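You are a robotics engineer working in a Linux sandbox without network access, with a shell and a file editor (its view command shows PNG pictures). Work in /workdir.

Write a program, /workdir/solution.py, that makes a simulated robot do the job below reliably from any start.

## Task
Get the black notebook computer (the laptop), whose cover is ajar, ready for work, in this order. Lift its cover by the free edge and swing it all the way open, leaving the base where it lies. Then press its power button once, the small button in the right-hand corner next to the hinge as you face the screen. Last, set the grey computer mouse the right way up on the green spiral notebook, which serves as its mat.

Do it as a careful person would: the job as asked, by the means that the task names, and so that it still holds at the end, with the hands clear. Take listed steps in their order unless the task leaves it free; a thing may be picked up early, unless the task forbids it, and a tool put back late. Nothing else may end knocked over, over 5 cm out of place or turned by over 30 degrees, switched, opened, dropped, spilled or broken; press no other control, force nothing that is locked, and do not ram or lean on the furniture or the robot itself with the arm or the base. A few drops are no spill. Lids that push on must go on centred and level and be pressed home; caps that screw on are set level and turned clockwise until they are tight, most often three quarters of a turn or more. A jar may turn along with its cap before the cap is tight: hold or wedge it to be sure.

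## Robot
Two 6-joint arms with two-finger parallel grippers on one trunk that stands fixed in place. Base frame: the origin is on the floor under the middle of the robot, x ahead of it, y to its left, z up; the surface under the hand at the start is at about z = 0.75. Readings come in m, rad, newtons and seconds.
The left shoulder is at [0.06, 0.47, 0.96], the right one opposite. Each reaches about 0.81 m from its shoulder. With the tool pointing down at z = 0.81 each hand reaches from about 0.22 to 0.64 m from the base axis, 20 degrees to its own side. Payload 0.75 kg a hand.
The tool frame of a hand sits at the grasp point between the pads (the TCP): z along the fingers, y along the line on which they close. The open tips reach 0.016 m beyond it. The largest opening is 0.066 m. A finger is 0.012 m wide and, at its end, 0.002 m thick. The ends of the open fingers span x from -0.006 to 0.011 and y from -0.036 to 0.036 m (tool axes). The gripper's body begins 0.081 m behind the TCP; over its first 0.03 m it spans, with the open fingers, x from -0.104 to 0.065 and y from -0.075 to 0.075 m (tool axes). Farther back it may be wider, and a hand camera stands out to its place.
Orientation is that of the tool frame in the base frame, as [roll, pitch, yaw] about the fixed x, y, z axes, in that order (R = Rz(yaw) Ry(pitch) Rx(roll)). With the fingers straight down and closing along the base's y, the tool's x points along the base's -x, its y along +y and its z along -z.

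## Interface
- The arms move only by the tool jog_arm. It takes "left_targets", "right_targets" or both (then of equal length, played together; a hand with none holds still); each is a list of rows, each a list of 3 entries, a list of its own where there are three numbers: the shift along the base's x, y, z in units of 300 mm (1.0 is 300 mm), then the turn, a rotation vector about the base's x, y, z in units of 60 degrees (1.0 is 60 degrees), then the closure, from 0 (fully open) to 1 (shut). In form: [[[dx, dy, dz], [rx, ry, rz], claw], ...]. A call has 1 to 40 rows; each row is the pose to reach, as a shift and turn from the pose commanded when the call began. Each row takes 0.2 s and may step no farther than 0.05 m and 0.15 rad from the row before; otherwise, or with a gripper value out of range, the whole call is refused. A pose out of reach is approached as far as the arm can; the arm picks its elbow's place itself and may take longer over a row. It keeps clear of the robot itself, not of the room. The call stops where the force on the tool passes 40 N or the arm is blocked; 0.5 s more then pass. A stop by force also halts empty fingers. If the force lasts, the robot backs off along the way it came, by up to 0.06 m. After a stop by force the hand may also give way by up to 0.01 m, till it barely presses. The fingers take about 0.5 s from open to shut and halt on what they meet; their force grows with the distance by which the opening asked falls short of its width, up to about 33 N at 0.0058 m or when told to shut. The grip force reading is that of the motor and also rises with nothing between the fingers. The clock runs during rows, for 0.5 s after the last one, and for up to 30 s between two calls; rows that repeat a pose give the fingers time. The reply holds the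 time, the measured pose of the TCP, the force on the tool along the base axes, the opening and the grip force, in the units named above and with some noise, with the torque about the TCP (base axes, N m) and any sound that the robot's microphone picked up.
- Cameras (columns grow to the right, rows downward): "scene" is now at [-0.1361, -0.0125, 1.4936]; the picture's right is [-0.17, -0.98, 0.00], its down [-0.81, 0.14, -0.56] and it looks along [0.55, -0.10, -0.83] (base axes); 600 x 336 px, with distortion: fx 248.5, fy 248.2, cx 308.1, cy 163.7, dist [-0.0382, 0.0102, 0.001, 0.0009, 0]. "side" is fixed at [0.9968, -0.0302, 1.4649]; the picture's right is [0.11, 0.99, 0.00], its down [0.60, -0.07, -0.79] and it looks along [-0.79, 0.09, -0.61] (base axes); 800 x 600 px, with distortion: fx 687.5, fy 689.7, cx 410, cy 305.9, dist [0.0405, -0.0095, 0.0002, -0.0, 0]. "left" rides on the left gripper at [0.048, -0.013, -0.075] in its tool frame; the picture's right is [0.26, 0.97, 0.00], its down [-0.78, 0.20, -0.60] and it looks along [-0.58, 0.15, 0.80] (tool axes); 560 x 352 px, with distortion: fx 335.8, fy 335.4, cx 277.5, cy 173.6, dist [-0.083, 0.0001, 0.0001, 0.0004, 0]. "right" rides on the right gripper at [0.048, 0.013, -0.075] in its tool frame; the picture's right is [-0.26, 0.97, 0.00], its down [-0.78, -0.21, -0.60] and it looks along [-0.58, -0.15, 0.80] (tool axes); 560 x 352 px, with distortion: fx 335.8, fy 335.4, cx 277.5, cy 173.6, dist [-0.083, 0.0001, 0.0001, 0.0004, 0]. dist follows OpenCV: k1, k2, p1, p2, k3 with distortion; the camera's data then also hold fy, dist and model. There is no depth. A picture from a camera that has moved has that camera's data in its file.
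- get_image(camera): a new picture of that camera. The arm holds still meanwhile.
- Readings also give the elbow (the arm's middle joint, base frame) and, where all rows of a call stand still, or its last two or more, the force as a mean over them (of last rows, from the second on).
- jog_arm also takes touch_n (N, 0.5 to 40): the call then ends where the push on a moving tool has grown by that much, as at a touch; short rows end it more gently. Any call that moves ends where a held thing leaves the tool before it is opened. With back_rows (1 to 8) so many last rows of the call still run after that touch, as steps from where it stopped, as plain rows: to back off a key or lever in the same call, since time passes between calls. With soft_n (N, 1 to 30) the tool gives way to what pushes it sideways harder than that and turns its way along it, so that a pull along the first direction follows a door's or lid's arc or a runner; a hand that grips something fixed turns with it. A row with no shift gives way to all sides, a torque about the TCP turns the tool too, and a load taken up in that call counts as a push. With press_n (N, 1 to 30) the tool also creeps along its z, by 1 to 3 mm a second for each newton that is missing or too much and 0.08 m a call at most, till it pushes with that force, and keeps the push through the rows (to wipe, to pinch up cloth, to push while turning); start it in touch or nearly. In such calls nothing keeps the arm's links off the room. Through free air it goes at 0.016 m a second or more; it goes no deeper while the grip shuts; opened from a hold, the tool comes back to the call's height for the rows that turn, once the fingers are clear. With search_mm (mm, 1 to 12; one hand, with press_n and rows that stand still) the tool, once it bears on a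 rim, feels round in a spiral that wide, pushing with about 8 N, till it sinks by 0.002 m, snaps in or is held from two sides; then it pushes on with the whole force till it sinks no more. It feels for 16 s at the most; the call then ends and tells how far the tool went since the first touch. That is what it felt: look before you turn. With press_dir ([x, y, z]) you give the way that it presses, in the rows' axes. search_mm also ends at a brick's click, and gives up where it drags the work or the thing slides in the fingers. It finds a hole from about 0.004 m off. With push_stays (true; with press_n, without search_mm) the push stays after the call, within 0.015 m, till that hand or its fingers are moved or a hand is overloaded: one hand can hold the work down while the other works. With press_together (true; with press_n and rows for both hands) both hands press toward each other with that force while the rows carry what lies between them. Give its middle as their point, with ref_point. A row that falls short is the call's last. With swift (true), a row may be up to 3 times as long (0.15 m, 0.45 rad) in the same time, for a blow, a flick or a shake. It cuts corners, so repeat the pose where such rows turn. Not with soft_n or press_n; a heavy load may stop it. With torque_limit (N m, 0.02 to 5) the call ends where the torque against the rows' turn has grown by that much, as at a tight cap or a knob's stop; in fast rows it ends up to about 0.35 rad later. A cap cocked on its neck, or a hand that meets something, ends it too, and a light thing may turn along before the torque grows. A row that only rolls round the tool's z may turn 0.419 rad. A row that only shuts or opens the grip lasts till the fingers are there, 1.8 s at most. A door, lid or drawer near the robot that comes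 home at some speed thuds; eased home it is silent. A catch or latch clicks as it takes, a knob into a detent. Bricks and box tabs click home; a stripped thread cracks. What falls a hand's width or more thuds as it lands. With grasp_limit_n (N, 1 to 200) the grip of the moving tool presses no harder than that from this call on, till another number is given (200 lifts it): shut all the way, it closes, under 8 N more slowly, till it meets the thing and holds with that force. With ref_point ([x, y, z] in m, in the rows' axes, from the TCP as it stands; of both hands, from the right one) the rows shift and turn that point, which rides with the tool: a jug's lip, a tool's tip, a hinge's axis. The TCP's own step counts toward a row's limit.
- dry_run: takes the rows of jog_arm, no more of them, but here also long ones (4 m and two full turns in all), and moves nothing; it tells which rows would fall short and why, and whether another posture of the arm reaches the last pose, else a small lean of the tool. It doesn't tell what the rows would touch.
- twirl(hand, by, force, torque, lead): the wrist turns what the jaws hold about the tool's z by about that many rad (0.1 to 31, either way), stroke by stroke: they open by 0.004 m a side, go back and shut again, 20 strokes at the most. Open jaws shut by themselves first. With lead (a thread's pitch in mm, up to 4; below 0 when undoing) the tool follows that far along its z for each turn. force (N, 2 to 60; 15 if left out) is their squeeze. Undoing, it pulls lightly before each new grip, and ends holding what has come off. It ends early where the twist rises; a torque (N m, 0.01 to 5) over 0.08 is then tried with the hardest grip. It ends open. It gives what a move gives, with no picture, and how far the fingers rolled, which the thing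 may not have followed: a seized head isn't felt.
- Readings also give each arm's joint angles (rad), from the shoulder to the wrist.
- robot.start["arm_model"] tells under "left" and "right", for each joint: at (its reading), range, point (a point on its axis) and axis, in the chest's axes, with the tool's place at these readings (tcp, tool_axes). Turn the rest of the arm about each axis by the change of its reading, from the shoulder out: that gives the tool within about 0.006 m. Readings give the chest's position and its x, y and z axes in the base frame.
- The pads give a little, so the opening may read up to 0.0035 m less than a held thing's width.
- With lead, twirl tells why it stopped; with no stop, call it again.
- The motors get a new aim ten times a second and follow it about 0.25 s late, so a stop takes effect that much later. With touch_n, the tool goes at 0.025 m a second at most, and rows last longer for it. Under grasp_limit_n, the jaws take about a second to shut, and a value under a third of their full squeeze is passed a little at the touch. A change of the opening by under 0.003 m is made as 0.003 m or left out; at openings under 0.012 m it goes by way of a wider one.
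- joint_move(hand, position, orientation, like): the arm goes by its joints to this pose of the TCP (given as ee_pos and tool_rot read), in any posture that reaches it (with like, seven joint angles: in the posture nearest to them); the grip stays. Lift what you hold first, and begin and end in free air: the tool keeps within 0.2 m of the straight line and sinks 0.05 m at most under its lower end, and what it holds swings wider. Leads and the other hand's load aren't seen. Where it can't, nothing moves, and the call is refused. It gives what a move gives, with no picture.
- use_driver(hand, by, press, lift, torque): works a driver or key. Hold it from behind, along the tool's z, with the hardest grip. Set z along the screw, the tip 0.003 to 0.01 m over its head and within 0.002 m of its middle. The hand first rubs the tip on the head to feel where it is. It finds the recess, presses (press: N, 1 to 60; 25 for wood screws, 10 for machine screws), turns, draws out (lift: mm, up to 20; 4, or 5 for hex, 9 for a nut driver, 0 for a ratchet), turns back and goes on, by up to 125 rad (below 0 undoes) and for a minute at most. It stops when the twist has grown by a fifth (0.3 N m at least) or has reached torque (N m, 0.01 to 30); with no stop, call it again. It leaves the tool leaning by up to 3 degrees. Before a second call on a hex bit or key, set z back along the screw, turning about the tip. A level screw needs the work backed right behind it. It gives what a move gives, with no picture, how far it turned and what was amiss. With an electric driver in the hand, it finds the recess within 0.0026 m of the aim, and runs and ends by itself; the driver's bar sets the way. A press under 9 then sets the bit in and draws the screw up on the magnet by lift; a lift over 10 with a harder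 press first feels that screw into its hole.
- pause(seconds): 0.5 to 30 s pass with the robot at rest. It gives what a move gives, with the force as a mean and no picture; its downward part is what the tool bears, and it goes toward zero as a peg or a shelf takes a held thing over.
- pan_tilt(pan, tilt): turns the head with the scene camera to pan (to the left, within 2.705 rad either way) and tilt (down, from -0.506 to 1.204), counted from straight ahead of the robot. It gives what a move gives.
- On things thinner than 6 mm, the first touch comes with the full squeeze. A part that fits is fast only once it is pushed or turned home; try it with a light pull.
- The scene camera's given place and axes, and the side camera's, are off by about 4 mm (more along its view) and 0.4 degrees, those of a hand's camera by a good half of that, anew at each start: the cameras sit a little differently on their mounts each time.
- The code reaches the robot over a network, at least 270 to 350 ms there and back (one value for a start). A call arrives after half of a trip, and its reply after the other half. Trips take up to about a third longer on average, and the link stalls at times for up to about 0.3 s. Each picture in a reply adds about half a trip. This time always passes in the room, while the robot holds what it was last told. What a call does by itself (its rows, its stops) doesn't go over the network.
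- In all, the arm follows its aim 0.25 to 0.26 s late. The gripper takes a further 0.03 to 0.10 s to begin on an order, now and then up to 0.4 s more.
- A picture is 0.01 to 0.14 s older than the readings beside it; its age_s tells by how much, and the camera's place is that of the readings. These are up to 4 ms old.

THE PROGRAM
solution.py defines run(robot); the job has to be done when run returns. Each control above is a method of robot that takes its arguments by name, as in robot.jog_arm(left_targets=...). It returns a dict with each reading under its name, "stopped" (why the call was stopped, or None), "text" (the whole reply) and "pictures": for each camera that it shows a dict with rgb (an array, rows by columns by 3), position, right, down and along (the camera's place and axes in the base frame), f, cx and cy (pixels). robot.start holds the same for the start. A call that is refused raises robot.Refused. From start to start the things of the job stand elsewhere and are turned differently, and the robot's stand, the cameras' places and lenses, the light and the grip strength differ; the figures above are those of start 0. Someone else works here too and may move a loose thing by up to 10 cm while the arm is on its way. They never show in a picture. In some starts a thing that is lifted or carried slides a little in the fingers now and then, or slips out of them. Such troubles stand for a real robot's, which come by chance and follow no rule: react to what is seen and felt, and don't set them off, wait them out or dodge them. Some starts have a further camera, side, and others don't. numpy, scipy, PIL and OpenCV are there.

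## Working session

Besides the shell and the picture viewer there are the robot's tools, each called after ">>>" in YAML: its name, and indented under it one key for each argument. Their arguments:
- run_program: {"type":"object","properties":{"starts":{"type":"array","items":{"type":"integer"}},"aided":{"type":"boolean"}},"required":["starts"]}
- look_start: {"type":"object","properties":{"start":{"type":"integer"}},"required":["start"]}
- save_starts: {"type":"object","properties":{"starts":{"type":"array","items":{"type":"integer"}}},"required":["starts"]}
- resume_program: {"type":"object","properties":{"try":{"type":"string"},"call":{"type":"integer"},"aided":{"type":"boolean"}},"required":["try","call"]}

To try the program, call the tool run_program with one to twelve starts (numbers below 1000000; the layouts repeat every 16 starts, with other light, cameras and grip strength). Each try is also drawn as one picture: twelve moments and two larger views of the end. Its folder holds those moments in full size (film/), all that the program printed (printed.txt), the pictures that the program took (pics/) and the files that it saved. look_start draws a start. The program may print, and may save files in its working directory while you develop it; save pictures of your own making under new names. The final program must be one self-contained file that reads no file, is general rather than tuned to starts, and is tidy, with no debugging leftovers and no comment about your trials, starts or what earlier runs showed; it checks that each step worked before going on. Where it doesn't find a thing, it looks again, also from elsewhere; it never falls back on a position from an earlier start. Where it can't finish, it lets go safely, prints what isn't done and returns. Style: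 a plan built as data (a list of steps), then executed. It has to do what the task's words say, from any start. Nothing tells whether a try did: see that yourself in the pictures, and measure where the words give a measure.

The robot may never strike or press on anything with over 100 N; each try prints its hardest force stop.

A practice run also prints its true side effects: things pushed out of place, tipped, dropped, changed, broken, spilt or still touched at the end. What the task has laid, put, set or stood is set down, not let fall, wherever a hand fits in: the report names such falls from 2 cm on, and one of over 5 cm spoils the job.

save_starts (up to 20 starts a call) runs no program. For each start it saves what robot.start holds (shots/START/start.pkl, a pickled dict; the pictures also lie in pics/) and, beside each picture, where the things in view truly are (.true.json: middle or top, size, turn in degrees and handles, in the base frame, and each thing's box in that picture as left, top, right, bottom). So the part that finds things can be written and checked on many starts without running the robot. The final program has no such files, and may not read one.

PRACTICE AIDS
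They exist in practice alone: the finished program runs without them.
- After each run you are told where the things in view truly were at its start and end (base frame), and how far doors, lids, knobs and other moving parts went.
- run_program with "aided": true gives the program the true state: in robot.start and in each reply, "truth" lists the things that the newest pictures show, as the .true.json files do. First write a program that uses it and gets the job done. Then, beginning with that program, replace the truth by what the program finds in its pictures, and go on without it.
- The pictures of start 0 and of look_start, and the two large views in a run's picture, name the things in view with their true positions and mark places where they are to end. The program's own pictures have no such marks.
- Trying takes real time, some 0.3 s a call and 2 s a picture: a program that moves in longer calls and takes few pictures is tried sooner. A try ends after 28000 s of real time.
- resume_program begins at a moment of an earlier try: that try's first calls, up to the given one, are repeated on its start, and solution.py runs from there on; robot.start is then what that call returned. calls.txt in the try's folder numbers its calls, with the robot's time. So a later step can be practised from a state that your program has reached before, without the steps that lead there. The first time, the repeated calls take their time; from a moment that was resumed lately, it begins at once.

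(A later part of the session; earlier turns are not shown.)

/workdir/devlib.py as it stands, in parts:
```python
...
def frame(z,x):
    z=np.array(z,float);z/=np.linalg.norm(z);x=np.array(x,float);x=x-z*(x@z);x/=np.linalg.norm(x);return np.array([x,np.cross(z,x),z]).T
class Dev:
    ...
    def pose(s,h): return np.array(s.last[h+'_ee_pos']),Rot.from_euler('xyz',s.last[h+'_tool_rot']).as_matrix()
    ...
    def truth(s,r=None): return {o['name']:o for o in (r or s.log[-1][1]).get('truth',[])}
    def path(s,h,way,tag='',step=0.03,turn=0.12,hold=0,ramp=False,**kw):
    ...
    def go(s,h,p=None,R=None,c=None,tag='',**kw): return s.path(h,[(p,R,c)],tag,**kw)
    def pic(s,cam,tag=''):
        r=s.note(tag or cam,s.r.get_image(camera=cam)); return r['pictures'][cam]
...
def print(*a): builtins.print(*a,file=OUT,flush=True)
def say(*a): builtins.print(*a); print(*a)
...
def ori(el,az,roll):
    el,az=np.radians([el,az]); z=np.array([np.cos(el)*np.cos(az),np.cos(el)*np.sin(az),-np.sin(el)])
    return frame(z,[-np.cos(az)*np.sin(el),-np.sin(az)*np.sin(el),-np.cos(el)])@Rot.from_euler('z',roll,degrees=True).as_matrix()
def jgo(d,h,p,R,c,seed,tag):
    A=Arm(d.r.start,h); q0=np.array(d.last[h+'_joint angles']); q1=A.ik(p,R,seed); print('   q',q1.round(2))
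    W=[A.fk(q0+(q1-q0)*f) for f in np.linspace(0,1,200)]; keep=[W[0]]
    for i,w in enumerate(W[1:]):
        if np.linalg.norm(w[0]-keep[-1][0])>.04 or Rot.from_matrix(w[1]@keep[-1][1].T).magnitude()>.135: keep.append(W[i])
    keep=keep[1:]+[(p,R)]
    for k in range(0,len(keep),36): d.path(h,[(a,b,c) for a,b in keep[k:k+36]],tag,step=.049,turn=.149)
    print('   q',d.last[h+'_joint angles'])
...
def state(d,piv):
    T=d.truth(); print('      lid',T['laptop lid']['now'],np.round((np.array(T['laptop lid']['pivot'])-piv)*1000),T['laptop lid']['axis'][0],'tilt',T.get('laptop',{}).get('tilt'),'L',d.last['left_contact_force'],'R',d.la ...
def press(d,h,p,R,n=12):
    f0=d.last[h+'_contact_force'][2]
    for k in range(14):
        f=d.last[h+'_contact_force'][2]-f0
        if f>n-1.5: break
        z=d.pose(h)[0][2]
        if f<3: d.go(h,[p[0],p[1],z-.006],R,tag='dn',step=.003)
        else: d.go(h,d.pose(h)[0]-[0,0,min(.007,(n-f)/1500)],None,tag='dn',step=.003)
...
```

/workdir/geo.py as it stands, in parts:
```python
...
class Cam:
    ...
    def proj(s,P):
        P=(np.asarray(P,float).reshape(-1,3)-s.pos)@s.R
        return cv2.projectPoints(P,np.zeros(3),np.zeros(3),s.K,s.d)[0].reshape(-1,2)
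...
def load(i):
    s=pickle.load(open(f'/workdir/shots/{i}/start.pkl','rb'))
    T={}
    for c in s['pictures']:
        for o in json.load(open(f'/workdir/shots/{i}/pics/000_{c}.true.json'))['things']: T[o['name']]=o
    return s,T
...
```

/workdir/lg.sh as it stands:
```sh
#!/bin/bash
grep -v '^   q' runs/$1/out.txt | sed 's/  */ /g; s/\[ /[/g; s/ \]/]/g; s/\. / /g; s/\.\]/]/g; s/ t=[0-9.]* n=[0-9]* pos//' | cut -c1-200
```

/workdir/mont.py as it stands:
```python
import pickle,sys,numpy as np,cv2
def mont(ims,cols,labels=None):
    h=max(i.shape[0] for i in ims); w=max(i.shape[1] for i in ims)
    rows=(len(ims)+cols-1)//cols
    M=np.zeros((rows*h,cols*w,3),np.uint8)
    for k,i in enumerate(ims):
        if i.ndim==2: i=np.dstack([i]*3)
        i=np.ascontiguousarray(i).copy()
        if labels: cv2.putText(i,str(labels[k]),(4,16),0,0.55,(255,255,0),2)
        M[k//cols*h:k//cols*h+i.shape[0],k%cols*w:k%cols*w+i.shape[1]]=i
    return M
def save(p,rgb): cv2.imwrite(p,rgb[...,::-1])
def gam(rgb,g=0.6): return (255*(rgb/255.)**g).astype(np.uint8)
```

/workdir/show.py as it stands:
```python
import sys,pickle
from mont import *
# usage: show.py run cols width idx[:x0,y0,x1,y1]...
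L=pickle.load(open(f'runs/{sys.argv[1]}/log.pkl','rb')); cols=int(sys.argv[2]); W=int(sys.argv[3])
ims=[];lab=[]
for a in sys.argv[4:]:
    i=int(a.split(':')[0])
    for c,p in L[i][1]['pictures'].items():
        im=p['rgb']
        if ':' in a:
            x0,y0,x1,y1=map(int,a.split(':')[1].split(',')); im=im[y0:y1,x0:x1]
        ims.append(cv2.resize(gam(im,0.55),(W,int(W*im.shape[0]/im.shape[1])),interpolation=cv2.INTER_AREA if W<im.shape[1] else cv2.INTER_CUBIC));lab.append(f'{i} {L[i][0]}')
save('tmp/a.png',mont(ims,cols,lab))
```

```bash
cd /workdir && cat > e7.py <<'E'
Z=np.array([0,0,1.])
def hk(piv,th,w=.066,depth=.022,off=0,r=.243):
    pitch=np.interp(th,[20,46,60,105],[38,54,58,27]); psi=np.interp(th,[20,46,105],[25,27,23])
    p=np.radians(pitch);s=np.radians(psi); z0=np.array([np.cos(p),0,-np.sin(p)]); n=np.array([np.sin(p),0,np.cos(p)])
    z=z0*np.cos(s)+np.array([0,-1,0])*np.sin(s); R=np.array([np.cross(n,z),n,z]).T
    t=np.radians(th); u=np.array([-np.cos(t),0,np.sin(t)]); v=np.array([np.sin(t),0,np.cos(t)])
    return piv+r*u+off*v+n*w/2+(z0 if th<pitch and depth>0 else -u)*depth-z*.016,R
def ang(d,piv):
    p,R=d.pose('left'); tip=p+R@[0,-d.last['left_grip_width']/2,.016]; T=np.arange(10,125,.25)
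    D=np.array([(lambda a:a[0]+a[1][:,2]*.016)(hk(piv,t,0))-tip for t in T])[:,[0,2]]; k=np.linalg.norm(D,axis=1).argmin()
    print('      t',T[k],np.round(-D[k]*1000)); return T[k]
def inch(d,piv,t,end,p0):
    for k in range(12):
        a,R=hk(piv,t); lag=d.cmd['left']-d.pose('left')[0]
        d.go('left',a+Z*(.035-lag[2]),R,0,tag=f'open{t:.0f}',step=.007,ramp=True)
        t=max(ang(d,piv),t-2); state(d,p0)
        d.go('left',*hk(piv,t+6,w=.014),1-.014/.066,tag=f'shut{t:.0f}',step=.007,ramp=True)
        t=ang(d,piv); state(d,p0)
        if t>end: break
    return t
def main(d):
    T=d.truth(); piv=np.array(T['laptop lid']['pivot'])
    w=.016; R=ori(27,105,27); tip=piv+[-.241+.055,-.16,0]; p=tip-R@[0,-np.sign(R[2,1])*w/2,.016]
    jgo(d,'right',p+[0,-.07,.09],R,1-w/.066,[0,.5,0,2.4,1.2,1.1,-2.6],'r_over')
    d.go('right',p+[0,-.05,.016],R,tag='r_low')
    d.go('right',p+[0,0,.018],R,tag='r_in',step=.01)
    press(d,'right',p,R,15)
    state(d,piv)
    jgo(d,'left',*hk(piv,20,depth=-.014,off=.07),0,[1.4,.7,0,1.4,-1.1,.8,.4],'l_over')
    d.go('left',*hk(piv,20,depth=-.012,off=-.008),tag='l_front',step=.015);d.pic('left')
    d.go('left',*hk(piv,20,w=.04,depth=.025),tag='l_in',step=.008)
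    t=inch(d,piv,20,49,piv)
    say('stage1',t,d.truth()['laptop lid']['now'],np.array(d.truth()['laptop lid']['pivot'])-piv,d.truth()['laptop lid']['axis'])
    lag=d.cmd['left']-d.pose('left')[0]; piv2=piv+[0,.09,0]
    d.go('left',d.pose('left')[0]-lag+.015*Z,c=0,tag='open',hold=2)
    d.go('left',d.pose('left')[0]+[0,.09,0],tag='shift',step=.015); state(d,piv)
    d.path('right',[(p+[0,0,.05],None,None),(p+[0,-.09,.05],None,None),(p+[0,-.1,.13],None,None)],'r_off')
    R=ori(68,87,-95); p=piv+[-.241+.035,.075,0]-R[:,2]*.016
    jgo(d,'right',p+[0,-.33,.07],R,1,[.5,.5,0,2,.4,.4,-2.4],'r_turn')
    d.go('right',p+[0,-.25,.04],R,1,'r_in')
    d.go('right',p+.035*Z,R,1,'r_in')
    d.go('right',p+.01*Z,R,1,'r_low')
    r=d.go('right',hold=9,press_n=20,press_dir=[0,0,-1],push_stays=True,tag='press'); print(r['text'].split('\n')[0:3]); state(d,piv)
    t=inch(d,piv2,t-2,58,piv)
    for k in range(12):
        d.go('left',*hk(piv2,min(t+8,max(105,t+3))),0,tag=f'arc{t:.0f}',step=.007,ramp=True); t=ang(d,piv2); state(d,piv)
        if d.truth()['laptop lid']['now']>104.5: break
    d.go('left',*hk(piv2,t+3),0,tag=f'more',step=.007,ramp=True); t=ang(d,piv2); state(d,piv)
    say('stage2',t,d.truth()['laptop lid']['now'],np.array(d.truth()['laptop lid']['pivot'])-piv,d.truth()['laptop lid']['axis'])
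    d.go('left',*hk(piv2,105,depth=0,off=-.1),tag='back');state(d,piv)
    d.go('left',d.pose('left')[0]+[-.1,.25,.1],tag='away')
    d.path('right',[(p+.1*Z,None,None),(p+[0,-.3,.2],None,0)],'r_off'); d.pic('scene')
    if d.truth()['laptop lid']['now']<100: return
    b=np.array(d.truth()['laptop lid']['pivot'])+[-0.025,-0.155,0]
    R=frame([.36,0,-1],[1,0,0])
    jgo(d,'right',b+[-0.06,0,0.16],R,0,[.6,.4,0,1.8,-.3,.7,-2.3],'over');d.pic('right')
    d.go('right',b+[-0.02,0,0.05],R,0,'over');d.pic('right')
    print([o for k,o in d.truth().items() if 'lap' in k or 'utton' in k])
E
cat devlib.py e7.py > solution.py
```

```text
(no output)
```

>>> run_program:
  starts: [2]
  aided: true

```text
start 2: the program ran to its end; ended at 91 s after 48 calls; force stops 0; side effects: notebook was pushed out of place; keyboard was pushed out of place; laptop was pushed out of place; picture: runs/010_start2/film.png
truly, at the start (base frame, m): laptop lid middle [0.382, -0.03, 0.813], turned to 20.0 degrees (shut 0.0, open 105.0); computer mouse middle [0.282, 0.36, 0.769], turned 9.0 degrees; notebook middle [0.445, 0.27, 0.756], turned -90.0 degrees; laptop middle [0.375, -0.03, 0.76], turned 90.0 degrees
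truly, at the end (base frame, m): laptop lid middle [0.474, 0.136, 0.811], turned to 19.1 degrees (shut 0.0, open 105.0); computer mouse middle [0.282, 0.36, 0.769], turned 9.0 degrees; notebook middle [0.523, 0.4, 0.756], turned -112.0 degrees
truly, parts that move: laptop lid turns from 0 (shut) to 105 (open) degrees: 20 at the start, 19 to 34.2 on the way, 19.1 at the end; number pad Enter key slides from 0 (shut) to 4 (open) mm: -0 at the start, -0 to -0 on the way, -0 at the end; number pad dot key slides from 0 (shut) to 4 (open) mm: -0 at the start, -0 to -0 on the way, -0 at the end; number pad plus key slides from 0 (shut) to 4 (open) mm: -0 at the start, -0 to -0 on the way, -0 at the end; small power strip switch turns from -12 (shut) to 12 (open) degrees: 12 at the start, 12 to 12 on the way, 12 at the end
stage1 54.75 34.2 [ 0.029 -0.018  0.   ] [0.11, 0.99, 0.0]
stage2 124.75 19.3 [0.072 0.136 0.   ] [0.37, 0.93, 0.0]
```

```bash
cd /workdir && ./lg.sh 010_start2 | grep -v -e ' open[0-9]' -e ' shut[0-9]' | sed -n '6,200p' | tr '\n' '~' | sed 's/~ lid/ lid/g' | tr '~' '\n'; tail -1 runs/010_start2/out.txt
```

```text
6 dn [0.3075 -0.2017 0.7933] err [0.3 0.4 2] [0.1 0.1 0] lag [1 2 -16] F [-11.0, -6.3, 21.3] w 0.015 0.1 
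7 dn [0.308 -0.2013 0.7931] err [0.5 0.4 0.9] [0.1 -0.1 0.1] lag [1 2 -17] F [-10.2, -5.7, 22.6] w 0.0145 0.1  lid 19.9 [0 0 0] 0.0 tilt 0 L [-0.3, -1.9, 0.3] R [-10.2, -5.7, 22.6] 1.1138 0.7931
8 l_over [0.2859 -0.0205 0.9654] err [0.6 2.7 4.8] [-0.2 1.2 -0.2] lag [-0 -2 -5] F [1.0, -3.4, 5.9] w 0.066 0.1 
9 l_front [0.2594 -0.0237 0.8863] err [-1.1 -0.5 -0.3] [0.2 -0.2 -0.9] lag [1 -2 -4] F [1.8, -3.6, 4.8] w 0.066 0.0 
11 l_in [0.2838 -0.0186 0.8596] err [-2.4 4.6 -4.8] [1.1 -0.1 0.2] lag [3 -7 0] F [-2.8, 13.8, 5.8] w 0.066 0.1 
 t 18.25 [-4 1] lid 19.8 [0 0 0] 0.0 tilt 0 L [-1.1, -3.7, -21.9] R [-8.6, -3.6, 21.8] 0.871 0.7932
 t 24.5 [3 -1] lid 25.3 [7 -7 0] 0.02 tilt 0 L [-0.6, -10.7, -16.9] R [-8.4, -4.4, 21.3] 0.8725 0.7933
 t 25.0 [-6 3] lid 25.5 [7 -7 0] 0.02 tilt 0 L [-6.6, 5.0, -12.3] R [-7.6, -4.8, 20.2] 0.8974 0.7933
 t 29.25 [-3 2] lid 29.0 [12 -9 0] 0.04 tilt 0 L [-6.5, -4.9, -17.3] R [-5.3, -2.4, 18.4] 0.893 0.7932
 t 29.5 [-2 1] lid 29.1 [13 -10 0] 0.05 tilt 0 L [-6.9, 1.8, -13.9] R [-5.4, -1.8, 19.8] 0.9112 0.7932
 t 35.0 [5 -3] lid 32.9 [24 -14 0] 0.09 tilt 0 L [-4.4, -2.8, -17.2] R [-4.5, -1.3, 18.0] 0.908 0.7932
 t 35.5 [-0 1] lid 33.0 [24 -14 0] 0.09 tilt 0 L [-8.4, 7.0, -12.7] R [-4.6, -0.8, 18.4] 0.9304 0.7932
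 t 45.0 [-0 1] lid 34.2 [29 -18 0] 0.11 tilt 0 L [-0.4, 1.2, -8.3] R [-4.2, -1.2, 17.4] 0.942 0.7931
 t 47.0 [-6 6] lid 34.2 [29 -18 0] 0.11 tilt 0 L [-1.5, 1.6, -9.0] R [-4.6, -0.9, 18.7] 0.9692 0.7931
 t 54.75 [-5 6] lid 34.2 [29 -18 0] 0.11 tilt 0 L [-4.8, 9.6, -6.0] R [-4.6, -1.9, 18.4] 0.9739 0.7931
stage1 54.75 34.2 [0.029 -0.018 0] [0.11, 0.99, 0.0]
22 open [0.3593 -0.022 0.9733] err [3 -2.7 -2.8] [0.1 0.2 0.5] lag [-0 -1 16] F [6.9, -12.8, -0.8] w 0.066 0.0 
23 shift [0.3568 0.0668 0.9792] err [-2.5 -1.2 5.9] [-0.2 0.1 0.1] lag [2 1 10] F [8.0, -15.0, 0.3] w 0.066 0.1  lid 34.1 [29 -18 0] 0.11 tilt 0 L [8.0, -15.0, 0.3] R [-4.2, -2.2, 19.0] 0.9792 0.7931
24 r_off [0.2998 -0.3056 0.896] err [-4.6 -1.6 -16.5] [-1.5 1.7 0.4] lag [3 2 -0] F [9.6, 2.5, -7.8] w 0.0163 0.1 
25 r_turn [0.2832 -0.2945 0.8569] err [-4.5 -3.5 0.1] [1.2 9.9 -9.3] lag [7 5 -0] F [11.6, 2.9, -4.1] w 0.0 21.2 
26 r_in [0.2856 -0.2164 0.8315] err [-2.1 -5.4 4.7] [0.1 -0.8 0.4] lag [9 11 -5] F [-8.4, -8.1, 2.4] w 0.0 20.9 
27 r_in [0.2933 0.036 0.8211] err [5.6 -3 -0.7] [-0.4 -0.4 -1.1] lag [4 14 -4] F [-11.7, -28.2, 8.3] w 0.0 20.6 
28 r_low [0.2861 0.0456 0.8077] err [-1.6 6.6 10.9] [0.5 -0.7 0.8] lag [5 7 -15] F [-12.2, -23.4, 17.1] w 0.0 21.2 
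29 press [0.2801 0.0513 0.7932] err [-6 5.7 -14.5] [0.8 -0.2 1.5] lag [11 2 -0] F [-13.5, -18.5, 20.3] w 0.0 21.0 
['t: 57.6', 'left_ee_pos: [0.3573, 0.0673, 0.9789]', 'left_tool_rot: [2.489, 0.391, 1.305]'] lid 24.0 [70 134 0] 0.37 tilt 0 L [7.5, -14.3, -0.5] R [-13.5, -18.5, 20.3] 0.9789 0.7932
 t 55.5 [-11 16] lid 22.6 [70 135 0] 0.37 tilt 0 L [-3.8, 4.7, -8.1] R [-13.5, -16.8, 20.7] 1.0006 0.788
 t 62.5 [-4 8] lid 21.3 [71 135 0] 0.37 tilt 0 L [-8.9, 12.7, -2.4] R [-14.9, -19.0, 21.1] 0.992 0.7833
32 arc62 [0.4378 0.0665 1.0122] err [1.2 -0.3 -0.2] [-0.4 0.3 -0.3] lag [3 -3 2] F [-11.5, 12.0, -4.5] w 0.066 0.1 
 t 70.75 [0 -0] lid 20.2 [72 136 0] 0.37 tilt 0 L [-11.5, 12.0, -4.5] R [-15.0, -18.1, 21.2] 1.0122 0.7793
33 arc71 [0.4627 0.0674 1.0225] err [-1.3 0.7 0.2] [0.3 0.1 0.2] lag [5 -4 2] F [-9.0, 10.7, -0.9] w 0.066 0.0 
 t 78.5 [-0 0] lid 20.1 [72 136 0] 0.37 tilt 0 L [-9.0, 10.7, -0.9] R [-14.4, -16.9, 20.0] 1.0225 0.7789
34 arc78 [0.4907 0.0658 1.0258] err [0.3 -0.8 -1.5] [0.1 0.4 -0] lag [4 -3 4] F [-11.5, 12.5, -2.4] w 0.066 0.0 
 t 86.5 [0 -1] lid 20.0 [72 136 0] 0.37 tilt 0 L [-11.5, 12.5, -2.4] R [-14.5, -15.5, 20.6] 1.0258 0.7786
35 arc86 [0.5179 0.0671 1.0274] err [0.1 0.7 -0.4] [0.1 -0.2 -0.1] lag [4 -3 4] F [-11.0, 11.8, 0.1] w 0.066 0.0 
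 t 94.5 [0 -0] lid 19.9 [72 136 0] 0.37 tilt 0 L [-11.0, 11.8, 0.1] R [-14.9, -15.6, 20.2] 1.0274 0.7783
36 arc94 [0.5451 0.0656 1.0241] err [0.3 -0.7 0.3] [0 -0.2 -0.2] lag [4 -3 4] F [-11.0, 10.8, 1.5] w 0.066 0.1 
 t 102.5 [0 0] lid 19.8 [72 136 0] 0.37 tilt 0 L [-11.0, 10.8, 1.5] R [-14.9, -15.0, 18.9] 1.0241 0.7781
37 arc102 [0.555 0.0653 1.0205] err [0.1 -1 -0.6] [-0.3 -0 0] lag [4 -2 4] F [-11.2, 12.1, 2.3] w 0.066 0.2 
 t 105.5 [0 -1] lid 19.7 [72 136 0] 0.37 tilt 0 L [-11.2, 12.1, 2.3] R [-15.4, -15.8, 20.4] 1.0205 0.7779
38 arc106 [0.5659 0.0666 1.0176] err [-0.1 0.3 -0.1] [0.1 -0.2 0.1] lag [4 -2 4] F [-13.4, 11.4, 0.2] w 0.066 0.1 
 t 108.5 [0 -0] lid 19.7 [72 136 0] 0.37 tilt 0 L [-13.4, 11.4, 0.2] R [-14.7, -15.5, 19.2] 1.0176 0.7776
39 arc108 [0.5769 0.0675 1.0134] err [0 1.2 -0.3] [0.2 -0.1 0.2] lag [4 -3 5] F [-13.9, 11.9, 1.4] w 0.066 0.1 
 t 111.5 [0 -0] lid 19.6 [72 136 0] 0.37 tilt 0 L [-13.9, 11.9, 1.4] R [-14.7, -15.2, 19.1] 1.0134 0.7774
40 arc112 [0.5879 0.0659 1.0085] err [0.4 -0.4 -0.7] [-0.2 0.3 -0.2] lag [4 -3 5] F [-13.4, 11.8, 1.9] w 0.066 0.0 
 t 114.5 [0 -1] lid 19.5 [72 136 0] 0.37 tilt 0 L [-13.4, 11.8, 1.9] R [-14.7, -15.0, 19.2] 1.0085 0.7772
41 arc114 [0.5984 0.0661 1.0043] err [0.5 -0.2 0.2] [-0 -0.1 0.1] lag [3 -3 5] F [-13.2, 11.4, 2.0] w 0.066 0.0 
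 t 117.5 [1 0] lid 19.5 [72 136 0] 0.37 tilt 0 L [-13.2, 11.4, 2.0] R [-15.2, -14.7, 19.0] 1.0043 0.777
42 arc118 [0.6077 0.0664 0.9976] err [-0.3 0.1 -0.9] [0 -0 0] lag [3 -3 6] F [-14.5, 12.3, 3.3] w 0.066 0.1 
 t 120.5 [-0 -1] lid 19.4 [72 136 0] 0.37 tilt 0 L [-14.5, 12.3, 3.3] R [-14.4, -15.6, 19.5] 0.9976 0.7768
43 arc120 [0.6178 0.0661 0.9925] err [-0 -0.2 0.1] [0.1 -0.1 -0.1] lag [3 -3 6] F [-14.5, 12.2, 2.5] w 0.066 0.1 
 t 123.5 [-0 0] lid 19.4 [72 136 0] 0.37 tilt 0 L [-14.5, 12.2, 2.5] R [-15.1, -13.9, 17.8] 0.9925 0.7767
44 more [0.6271 0.0671 0.9856] err [-0.2 0.8 -0.1] [0 -0 -0.1] lag [4 -4 6] F [-14.4, 12.2, 3.0] w 0.066 0.0 
 t 124.75 [5 -4] lid 19.3 [72 136 0] 0.37 tilt 0 L [-14.4, 12.2, 3.0] R [-14.1, -14.3, 18.8] 0.9856 0.7765
stage2 124.75 19.3 [0.072 0.136 0] [0.37, 0.93, 0.0]
45 back [0.4689 0.0609 1.0599] err [6.7 -5.4 -8.8] [0.3 0.5 -0.1] lag [-3 2 15] F [10.2, -13.3, -1.7] w 0.066 0.0  lid 19.2 [72 136 0] 0.37 tilt 0 L [10.2, -13.3, -1.7] R [-14.5, -13.4, 17.5] 1.0599 0.7764
46 away [0.3703 0.3121 1.1773] err [1.4 1.2 17.4] [-0.8 -0.7 -0.1] lag [-5 0 -3] F [8.5, -5.1, 7.7] w 0.066 0.0 
47 r_off [0.3 -0.2636 0.9718] err [12.3 -2.6 -15] [-1.1 1.6 -2.4] lag [4 2 32] F [11.0, 7.5, 0.1] w 0.066 0.1 
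47 r_off t=90.0 n=15 pos [ 0.3    -0.2636  0.9718] err [ 12.3  -2.6 -15. ] [-1.1  1.6 -2.4] lag [ 4.  2. 32.] F [11.0, 7.5, 0.1] w 0.066 0.1  
```

```bash
cd /workdir && python3 - <<'E'
s=open('e7.py').read()
s=s.replace("[20,46,60,105],[38,54,58,27]","[20,40,60,105],[37,38,50,27]")
s=s.replace("""        a,R=hk(piv,t); lag=d.cmd['left']-d.pose('left')[0]
        d.go('left',a+Z*(.035-lag[2]),R,0""","""        a,R=hk(piv,t,depth=.032); lag=d.cmd['left']-d.pose('left')[0]
        d.go('left',a+[.007,0,.03]-lag,R,0""")
s=s.replace("""        d.go('left',*hk(piv,t+6,w=.014),1-""","""        a,R=hk(piv,t+6,w=.014,depth=.032); lag=d.cmd['left']-d.pose('left')[0]
        d.go('left',a+[-.007,0,.03]-lag,R,1-""")
s=s.replace("    lag=d.cmd['left']-d.pose('left')[0]; piv2","    if d.truth()['laptop lid']['now']<45: return\n    lag=d.cmd['left']-d.pose('left')[0]; piv2")
s=s.replace("press(d,'right',p,R,15)","press(d,'right',p,R,20)").replace("inch(d,piv,20,49","inch(d,piv,20,51").replace("; print(r['text'].split('\\n')[0:3])","")
s=s.replace("if d.truth()['laptop lid']['now']>104.5: break","if d.truth()['laptop lid']['now']>104.5 or t>112: break")
open('e7.py','w').write(s)
E
cat devlib.py e7.py > solution.py
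cat > lg2.sh <<'E'
./lg.sh $1 | grep -v -e ' open[0-9]' -e ' shut[0-9]' -e ' arc[0-9]' -e ' dn ' | tr '\n' '~' | sed 's/~ lid/ lid/g' | tr '~' '\n' | sed 's/tilt 0 //'
E
chmod +x lg2.sh
```

```text
(no output)
```

>>> run_program:
  starts: [2]
  aided: true

```text
start 2: the program ran to its end; ended at 101 s after 53 calls; force stops 0; side effects: none; picture: runs/011_start2/film.png
truly, at the start (base frame, m): laptop lid middle [0.382, -0.03, 0.813], turned to 20.0 degrees (shut 0.0, open 105.0); computer mouse middle [0.282, 0.36, 0.769], turned 9.0 degrees; notebook middle [0.445, 0.27, 0.756], turned -90.0 degrees; laptop middle [0.375, -0.03, 0.76], turned 90.0 degrees
truly, at the end (base frame, m): laptop lid middle [0.54, -0.04, 0.887], turned to 105.0 degrees (shut 0.0, open 105.0); laptop power button middle [0.478, -0.195, 0.766], slid to -0.0 (shut 0.0, open 0.002); computer mouse middle [0.282, 0.36, 0.769], turned 9.0 degrees; notebook middle [0.445, 0.27, 0.756], turned -90.0 degrees; laptop middle [0.391, -0.033, 0.76], turned 87.0 degrees; plastic wrapper middle [0.732, 0.025, 0.761], its own corners [[0.712, 0.169, 0.778], [0.741, -0.118, 0.777], [0.752, -0.119, 0.778], [0.723, 0.168, 0.777]], 52% lying open; tangled dark cable middle [0.819, -0.172, 0.765]; small power strip switch middle [0.82, -0.223, 0.779], turned to 12.0 degrees (shut -12.0, open 12.0); small strip's lead middle [0.825, -0.146, 0.758]; spare black cable plug middle [0.79, -0.355, 0.754], turned 91.0 degrees; small power strip middle [0.833, -0.276, 0.763], turned -76.0 degrees; spare black cable plug middle [0.813, -0.336, 0.754], turned 105.0 degrees; desktop adapter middle [0.839, -0.301, 0.785], turned -76.0 degrees; number pad Enter key middle [0.533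, 0.4, 0.772], slid to -0.0 (shut 0.0, open 0.004); number pad dot key middle [0.524, 0.419, 0.772], slid to -0.0 (shut 0.0, open 0.004); number pad 0 key middle [0.525, 0.447, 0.772], slid to -0.0 (shut 0.0, open 0.004)
truly, parts that move: laptop lid turns from 0 (shut) to 105 (open) degrees: 20 at the start, 19.8 to 105 on the way, 105 at the end; number pad Enter key slides from 0 (shut) to 4 (open) mm: -0 at the start, -0 to -0 on the way, -0 at the end; number pad dot key slides from 0 (shut) to 4 (open) mm: -0 at the start, -0 to -0 on the way, -0 at the end; number pad plus key slides from 0 (shut) to 4 (open) mm: -0 at the start, -0 to -0 on the way, -0 at the end; number pad 0 key slides from 0 (shut) to 4 (open) mm: -0 at the start, -0 to -0 on the way, -0 at the end; small power strip switch turns from -12 (shut) to 12 (open) degrees: 12 at the start, 12 to 12 on the way, 12 at the end; Right key slides from 0 (shut) to 4 (open) mm: -0 at the start, -0 to -0 on the way, -0 at the end; laptop power button slides from 0 (shut) to 2 (open) mm: -0 at the start, -0 to -0 on the way, -0 at the end
stage1 52.75 52.8 [ 0.009 -0.005  0.   ] [0.03, 1.0, 0.0]
stage2 112.25 105.0 [ 0.027 -0.009  0.   ] [0.11, 0.99, 0.0]
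```

```bash
cd /workdir && ./lg2.sh 011_start2 | sed -n '7,200p'; tail -1 runs/011_start2/out.txt
```

```text
 t 17.75 [7 -3] lid 19.8 [0 0 0] 0.0 L [-4.7, -1.4, -17.8] R [-12.0, -6.7, 28.1] 0.8656 0.7928
 t 23.25 [2 -1] lid 24.5 [4 -3 0] 0.02 L [5.4, -19.9, -17.4] R [-8.9, -3.8, 27.2] 0.8685 0.793
 t 23.25 [3 -1] lid 24.6 [4 -3 0] 0.02 L [-7.3, 3.9, -9.9] R [-8.9, -4.7, 25.8] 0.8882 0.793
 t 28.0 [1 -1] lid 29.1 [6 -3 0] 0.02 L [2.7, -7.2, -15.8] R [-8.8, -3.7, 24.6] 0.8862 0.793
 t 28.0 [4 -2] lid 29.1 [6 -3 0] 0.02 L [-6.1, -1.3, -9.5] R [-8.8, -1.7, 23.8] 0.9058 0.793
 t 33.25 [0 -1] lid 34.3 [7 -4 0] 0.02 L [5.9, -17.4, -14.5] R [-8.2, -2.2, 23.7] 0.9058 0.793
 t 33.25 [3 -2] lid 34.3 [7 -4 0] 0.02 L [-8.6, 7.8, -10.4] R [-8.1, -2.9, 23.9] 0.9245 0.793
 t 38.5 [0 -0] lid 39.7 [8 -5 0] 0.03 L [5.8, -16.6, -10.3] R [-7.7, -2.0, 23.9] 0.9239 0.793
 t 38.75 [3 -3] lid 39.7 [8 -5 0] 0.03 L [-11.0, 11.4, -8.2] R [-7.3, -3.3, 23.4] 0.9421 0.793
 t 43.75 [1 -0] lid 44.7 [8 -5 0] 0.03 L [2.1, -5.9, -10.6] R [-5.1, -1.4, 24.4] 0.9393 0.793
 t 44.0 [3 -3] lid 44.7 [8 -5 0] 0.03 L [-11.3, 13.3, -8.6] R [-6.7, -3.1, 23.5] 0.957 0.793
 t 48.25 [0 -0] lid 48.8 [8 -5 0] 0.03 L [-1.8, 0.9, -10.7] R [-6.3, -2.8, 23.8] 0.9519 0.793
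 t 48.5 [1 -2] lid 48.8 [8 -5 0] 0.03 L [-11.5, 13.8, -7.2] R [-6.0, -3.0, 23.4] 0.9696 0.793
 t 52.75 [-1 1] lid 52.8 [9 -5 0] 0.03 L [-1.5, 1.6, -9.7] R [-5.5, -2.3, 23.6] 0.9643 0.793
stage1 52.75 52.8 [0.009 -0.005 0] [0.03, 1.0, 0.0]
25 open [0.3539 -0.0194 0.9632] err [4.2 -0.9 8.6] [-0.7 -0 0.3] lag [1 -1 16] F [7.1, -18.2, -1.8] w 0.0658 0.1 
26 shift [0.3535 0.0699 0.97] err [-0.4 -0.7 6.8] [-0.5 -0.2 0.1] lag [1 -1 9] F [7.0, -14.7, -1.5] w 0.0658 0.1  lid 52.8 [9 -5 0] 0.03 L [7.0, -14.7, -1.5] R [-5.2, -2.4, 24.0] 0.97 0.793
27 r_off [0.2993 -0.3072 0.8928] err [-5.1 -3.2 -19.7] [-1.8 2.2 0.4] lag [3 3 0] F [5.3, 1.3, -9.2] w 0.0163 0.1 
28 r_turn [0.2821 -0.2946 0.8575] err [-5.6 -3.6 0.7] [1.2 10.1 -9.4] lag [8 6 -1] F [10.3, 2.1, -4.6] w 0.0 21.0 
29 r_in [0.2864 -0.2137 0.8331] err [-1.3 -2.7 6.3] [0.2 -0.7 0.4] lag [10 9 -7] F [-7.5, -8.3, 4.2] w 0.0 20.6 
30 r_in [0.2887 0.0363 0.8137] err [1 -2.7 -8.1] [-0.4 -0.5 0.1] lag [9 12 1] F [-7.9, -17.3, 2.1] w 0.0 21.3 
31 r_low [0.2886 0.0403 0.7991] err [0.9 1.3 2.3] [0 -0.1 0.1] lag [8 11 -1] F [-3.0, -7.2, 4.8] w 0.0 21.2 
32 press [0.2912 0.0481 0.7821] err [2.6 7.8 -17] [2.1 -0.7 -0] lag [5 3 16] F [-11.7, -22.9, 24.1] w 0.0 20.6  lid 52.7 [10 -3 0] 0.04 L [6.9, -14.7, -2.0] R [-11.7, -22.9, 24.1] 0.9697 0.7821
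 t 54.0 [-4 4] lid 52.7 [10 -3 0] 0.05 L [-9.5, 11.7, -7.6] R [-8.7, -19.6, 23.5] 0.9883 0.7819
 t 57.5 [-5 8] lid 55.4 [12 -3 0] 0.06 L [-12.8, 14.0, -11.5] R [-8.5, -19.5, 23.2] 0.9822 0.782
 t 58.5 [-5 7] lid 55.5 [14 -4 0] 0.07 L [-19.7, 18.1, -7.6] R [-6.4, -15.9, 26.9] 0.9998 0.7819
 t 63.5 [-6 12] lid 60.2 [16 -4 0] 0.07 L [2.6, -10.3, -0.1] R [-7.4, -19.2, 25.9] 0.9972 0.7818
 t 69.0 [-2 6] lid 64.2 [20 -6 0] 0.09 L [-25.4, 17.8, -4.6] R [-0.5, -10.5, 24.1] 1.0183 0.7818
 t 76.75 [-2 7] lid 71.4 [21 -7 0] 0.09 L [-24.5, 13.2, 3.1] R [-2.0, -12.9, 26.1] 1.0287 0.7817
 t 84.75 [1 -6] lid 79.1 [21 -7 0] 0.09 L [-20.7, 7.3, 0.5] R [-1.5, -13.6, 27.2] 1.021 0.7817
 t 93.25 [0 -2] lid 87.7 [21 -7 0] 0.09 L [-25.1, 13.2, -0.4] R [-1.9, -13.3, 27.3] 1.0264 0.7817
 t 101.0 [1 4] lid 95.9 [21 -7 0] 0.09 L [-23.5, 11.0, 3.5] R [-1.2, -13.7, 25.9] 1.0288 0.7817
 t 105.25 [1 3] lid 100.2 [21 -7 0] 0.09 L [-22.7, 11.3, 4.2] R [-2.2, -12.4, 26.1] 1.0241 0.7817
 t 107.75 [1 1] lid 102.8 [21 -7 0] 0.09 L [-24.3, 12.0, 3.8] R [-2.1, -12.2, 25.7] 1.0198 0.7817
 t 110.25 [0 1] lid 105.0 [21 -7 0] 0.09 L [-27.8, 12.5, 6.3] R [-1.6, -11.5, 24.3] 1.0166 0.7815
45 more [0.5796 0.0607 1.0133] err [-3.5 -5.6 2.2] [-0.1 0 -0.8] lag [22 22 -4] F [-32.9, 14.7, 7.3] w 0.066 0.2 
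 t 112.25 [-0 1] lid 105.0 [27 -9 0] 0.11 L [-32.9, 14.7, 7.3] R [4.0, -6.9, 19.7] 1.0133 0.7817
stage2 112.25 105.0 [0.027 -0.009 0] [0.11, 0.99, 0.0]
46 back [0.4862 0.086 1.0498] err [24 19.7 -18.9] [2.2 0.5 2.7] lag [-2 2 15] F [13.3, -13.4, -1.0] w 0.066 0.0  lid 105.0 [27 -9 0] 0.11 L [13.3, -13.4, -1.0] R [0.7, -11.2, 25.5] 1.0498 0.7817
47 away [0.3876 0.3383 1.1672] err [1.4 2.3 17.4] [-0.9 -0.8 -0.4] lag [-3 -0 -2] F [8.5, -4.5, 5.9] w 0.066 0.1 
48 r_off [0.2684 -0.2678 0.9473] err [-19.3 -6.8 -39.5] [-4.4 2.6 1.7] lag [6 4 56] F [10.0, 8.8, -0.5] w 0.0658 0.0 
50 over [0.4199 -0.1999 0.9332] err [-4.1 -5.9 1.2] [0.2 0.4 0.2] lag [10 10 55] F [-10.8, -11.6, -2.5] w 0.0658 0.1 
52 over [0.4602 -0.1937 0.822] err [-3.8 0.3 -0] [-0.4 0.4 0.4] lag [13 10 55] F [-12.2, -9.3, 4.5] w 0.0658 0.1 
[{'name': 'laptop lid', 'centre': [0.54, -0.04, 0.887], 'handles': [[0.571, -0.042, 1.001]], 'moves': 'turns', 'axis': [0.05, 1.0, 0.0], 'pivot': [0.509, -0.039, 0.772], 'now': 105.0, 'shut_open': [0.
[{'name': 'laptop lid', 'centre': [0.54, -0.04, 0.887], 'handles': [[0.571, -0.042, 1.001]], 'moves': 'turns', 'axis': [0.05, 1.0, 0.0], 'pivot': [0.509, -0.039, 0.772], 'now': 105.0, 'shut_open': [0.0, 105.0]}, {'name': 'laptop power button', 'centre': [0.478, -0.195, 0.766], 'handles': [[0.478, -0.195, 0.768]], 'moves': 'slides', 'axis': [0.0, 0.0, -1.0], 'now': -0.0, 'shut_open': [0.0, 0.002]}, {'name': 'laptop', 'centre': [0.391, -0.033, 0.76], 'size': [0.36, 0.245, 0.021], 'yaw': 87.0, 'tilt': 0, 'foot_top_z': [0.75, 0.771]}]
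```

```bash
cd /workdir && python3 show.py 011_start2 2 800 49:230,70,430,195 51 53 53:180,100,400,238
```

```text
(no output)
```

View /workdir/tmp/a.png

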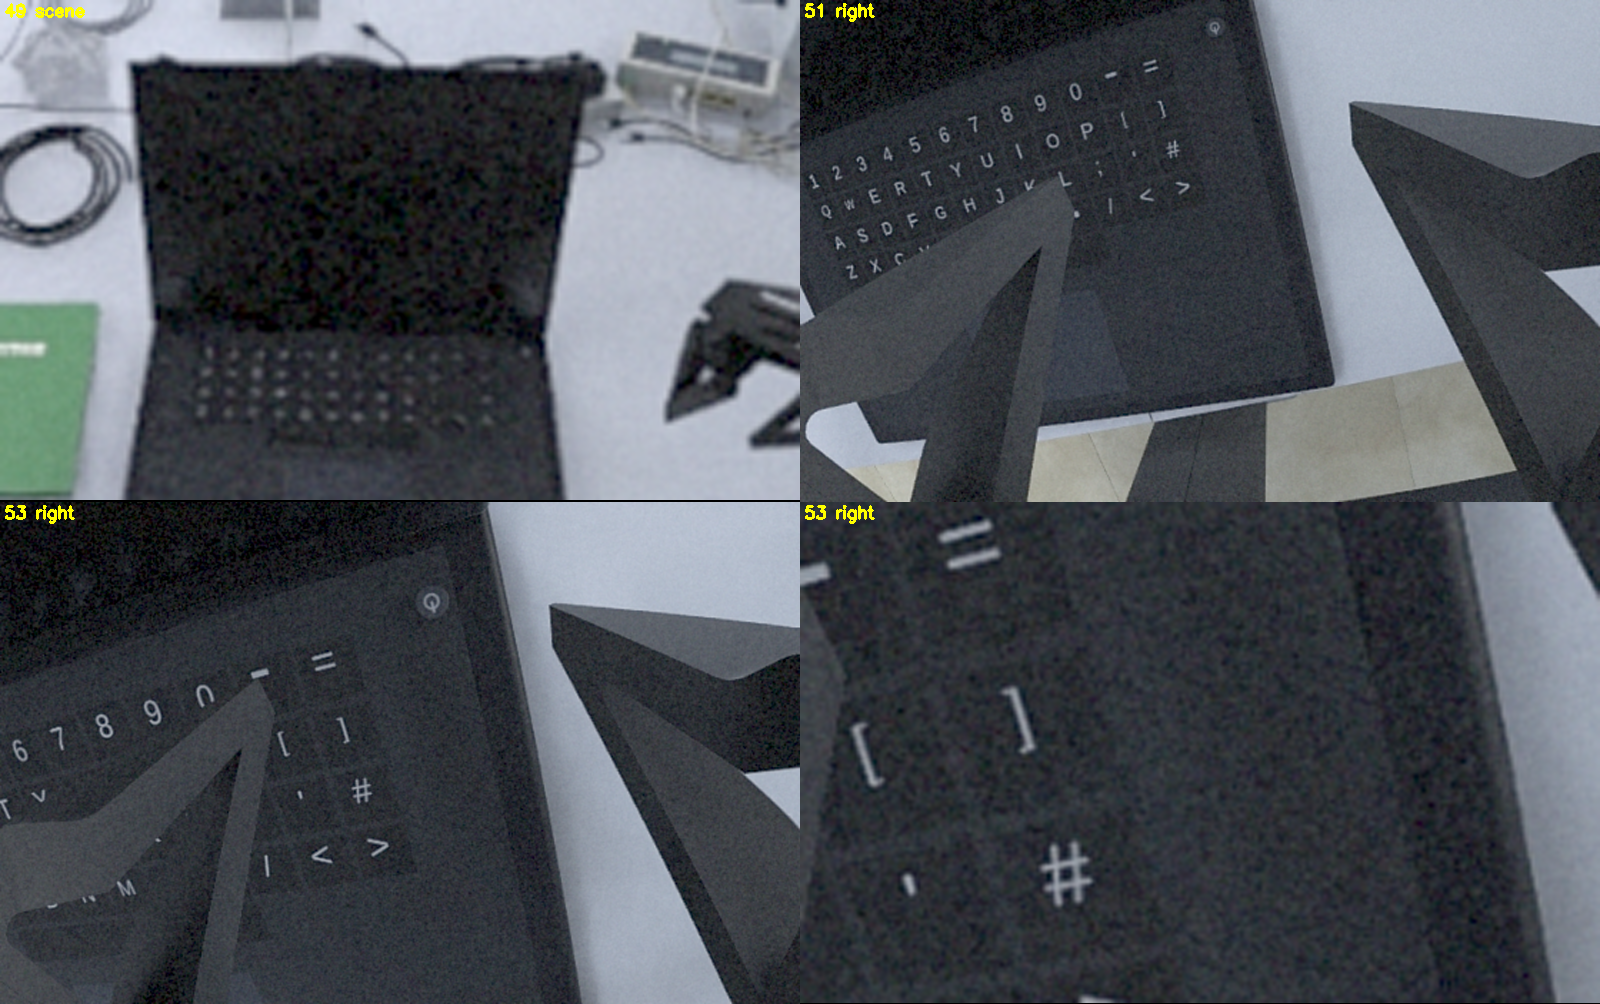

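```bash
cd /workdir && python3 - <<'E'
from geo import *
from mont import *
L=pickle.load(open('runs/011_start2/log.pkl','rb'))
def tool(r,h,P): return np.array(P)@Rot.from_euler('xyz',r[h+'_tool_rot']).as_matrix().T+r[h+'_ee_pos']
ims=[]
for r,h in ((L[53][1],'right'),(load(5)[0],'right'),(load(3)[0],'left'),(load(7)[0],'left')):
    c=Cam(r['pictures'][h]); im=cv2.resize(gam(c.rgb,.5)[40:240,100:460],None,fx=2.4,fy=2.4,interpolation=cv2.INTER_CUBIC)
    for sy in(-1,1):
        for P in ([.005,sy*.033,.016],[-.005,sy*.033,.016],[.0173,sy*.033,-.014],[-.0173,sy*.033,-.014]):
            u=(c.proj(tool(r,h,P))[0]-[100,40]+.5)*2.4-.5; cv2.circle(im,tuple(np.round(u).astype(int).tolist()),2,(255,0,0),-1)
    ims.append(im)
save('tmp/a.png',mont(ims,2))
print(L[32][1]['text'][-700:])
E
tail -5 runs/011_start2/calls.txt | cut -c1-200
```

```text
49 96.3 s get_image
50 98.3 s jog_arm
51 98.7 s get_image
52 100.4 s jog_arm
53 100.8 s get_imageTraceback (most recent call last):
  File "<stdin>", line 10, in <module>
  File "<stdin>", line 4, in tool
KeyError: 'right_tool_rot'
```

View /workdir/tmp/a.png

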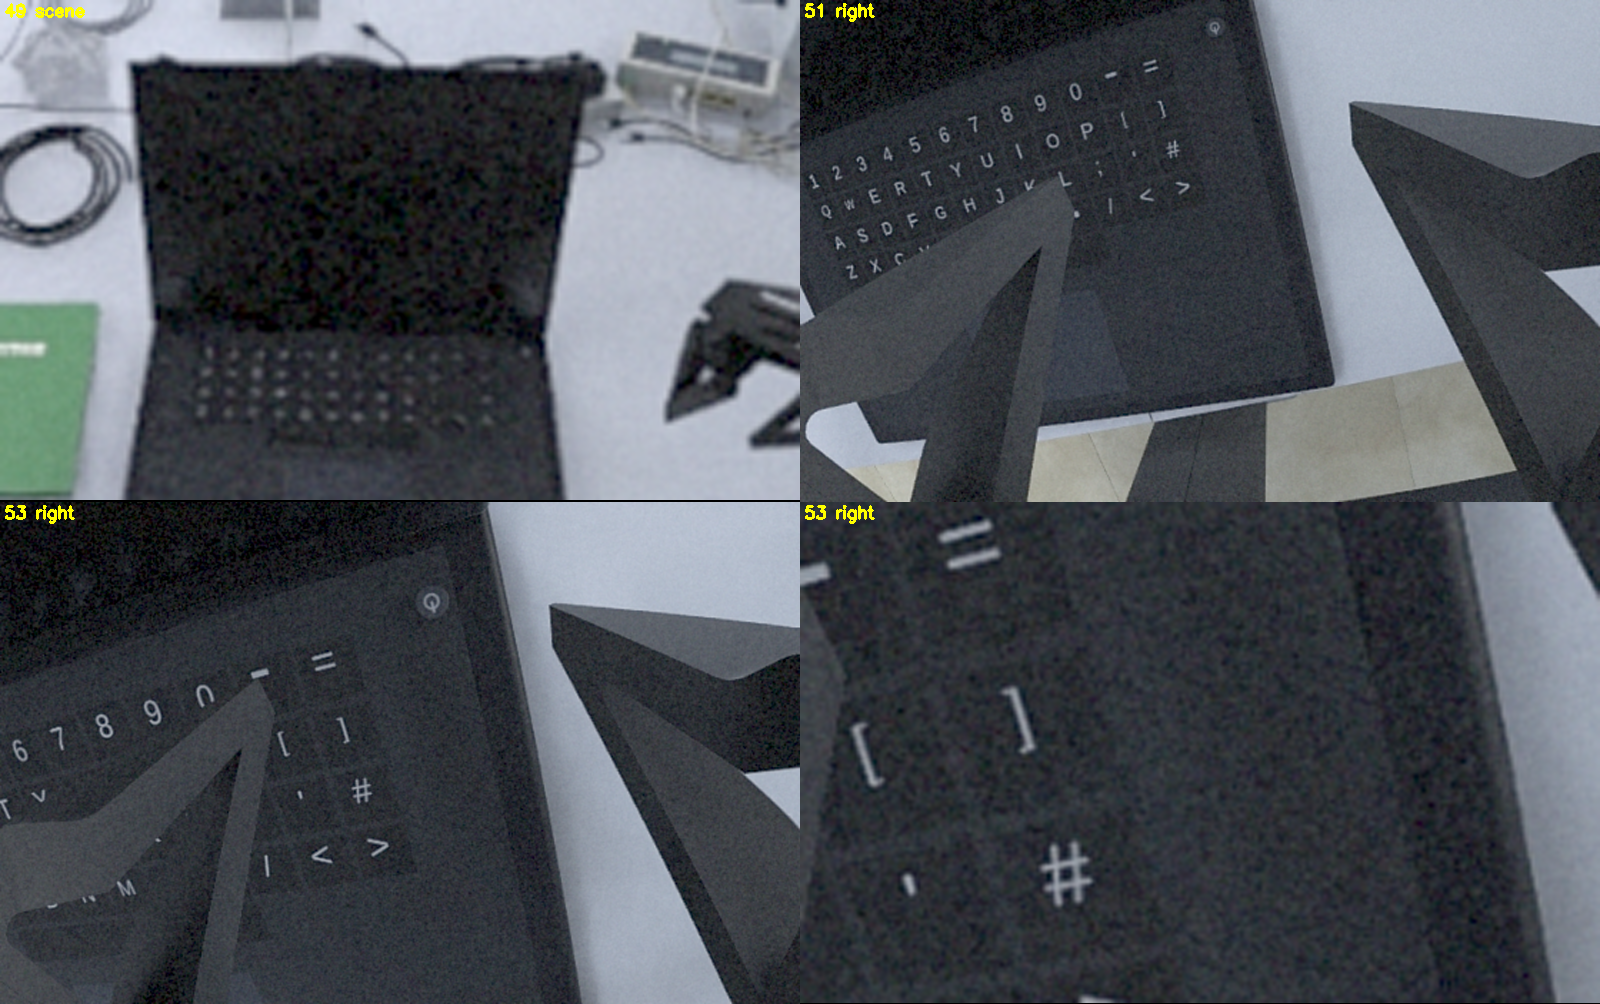

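```bash
cd /workdir && rm tmp/a.png; python3 - <<'E'
from geo import *
from mont import *
L=pickle.load(open('runs/011_start2/log.pkl','rb'))
def tool(r,h,P): return np.array(P)@Rot.from_euler('xyz',r[h+'_tool_rot']).as_matrix().T+r[h+'_ee_pos']
ims=[]
for r,h in (({**L[52][1],**L[53][1]},'right'),(load(5)[0],'right'),(load(3)[0],'left'),(load(7)[0],'left')):
    c=Cam(r['pictures'][h]); im=cv2.resize(gam(c.rgb,.5)[40:240,100:460],None,fx=2,fy=2,interpolation=cv2.INTER_CUBIC)
    R=Rot.from_euler('xyz',r[h+'_tool_rot']).as_matrix(); print(h,((c.pos-r[h+'_ee_pos'])@R).round(4),(R.T@c.R).T.round(3).tolist(),c.K[0,0])
    for sy in(-1,1):
        for P in ([.005,sy*.033,.016],[-.005,sy*.033,.016],[.0173,sy*.033,-.014],[-.0173,sy*.033,-.014]):
            u=(c.proj(tool(r,h,P))[0]-[100,40]+.5)*2-.5; cv2.circle(im,tuple(np.round(u).astype(int).tolist()),2,(255,0,0),-1)
    ims.append(im)
save('tmp/a.png',mont(ims,2))
print(L[32][1]['text'][-500:]); print(L[53][1].keys(),{k:v for k,v in L[53][1]['pictures']['right'].items() if k!='rgb'})
E
```

```text
right [ 0.0477  0.0128 -0.0726] [[-0.257, 0.967, 0.001], [-0.777, -0.206, -0.594], [-0.574, -0.153, 0.804]] 335.8
right [ 0.0476  0.0133 -0.0735] [[-0.256, 0.967, -0.0], [-0.776, -0.205, -0.597], [-0.577, -0.153, 0.802]] 335.8
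left [ 0.0476 -0.0134 -0.0749] [[0.257, 0.966, 0.002], [-0.776, 0.207, -0.595], [-0.576, 0.152, 0.804]] 335.8
left [ 0.0476 -0.0136 -0.0747] [[0.256, 0.967, -0.0], [-0.776, 0.205, -0.596], [-0.577, 0.153, 0.803]] 335.8
: [-11.7, -22.9, 24.1]
right_mean force: [-5.43, -11.83, 15.12]
right_still pressing with: 20
right_wrist_torque: [-0.16, 0.11, 0.06]
right_grip_width: 0.0
right_grip_force: 20.6
right_joint angles: [1.096, 0.747, 0.0, 1.449, 0.291, 0.574, -2.3]
right_elbow: [0.1729, -0.2499, 1.1399]
right joints allow a turn about the tool's z of: [5.236, -0.698]
chest position: [-0.0002, -0.0002, 0.96]
chest axes: [[1.0, 0.0, 0.0003], [0.0, 1.0, 0.0003], [-0.0003, -0.0003, 1.0]]
head pan, tilt: [-0.016, 0.899]
dict_keys(['stopped', 'text', 'taken', 'truth', 'pictures']) {'position': array([ 0.4812, -0.2058,  0.9064]), 'right': array([-0.2351, -0.9687, -0.0802]), 'down': array([-0.9319,  0.2012,  0.3017]), 'along': array([-0.2762,  0.1456, -0.95  ]), 'f': 335.8, 'cx': 277.5, 'cy': 173.6, 'fy': 335.4, 'dist': array([-0.083 ,  0.0001,  0.0001,  0.0004,  0.    ]), 'model': 'radial', 'age_s': 0.103}
```

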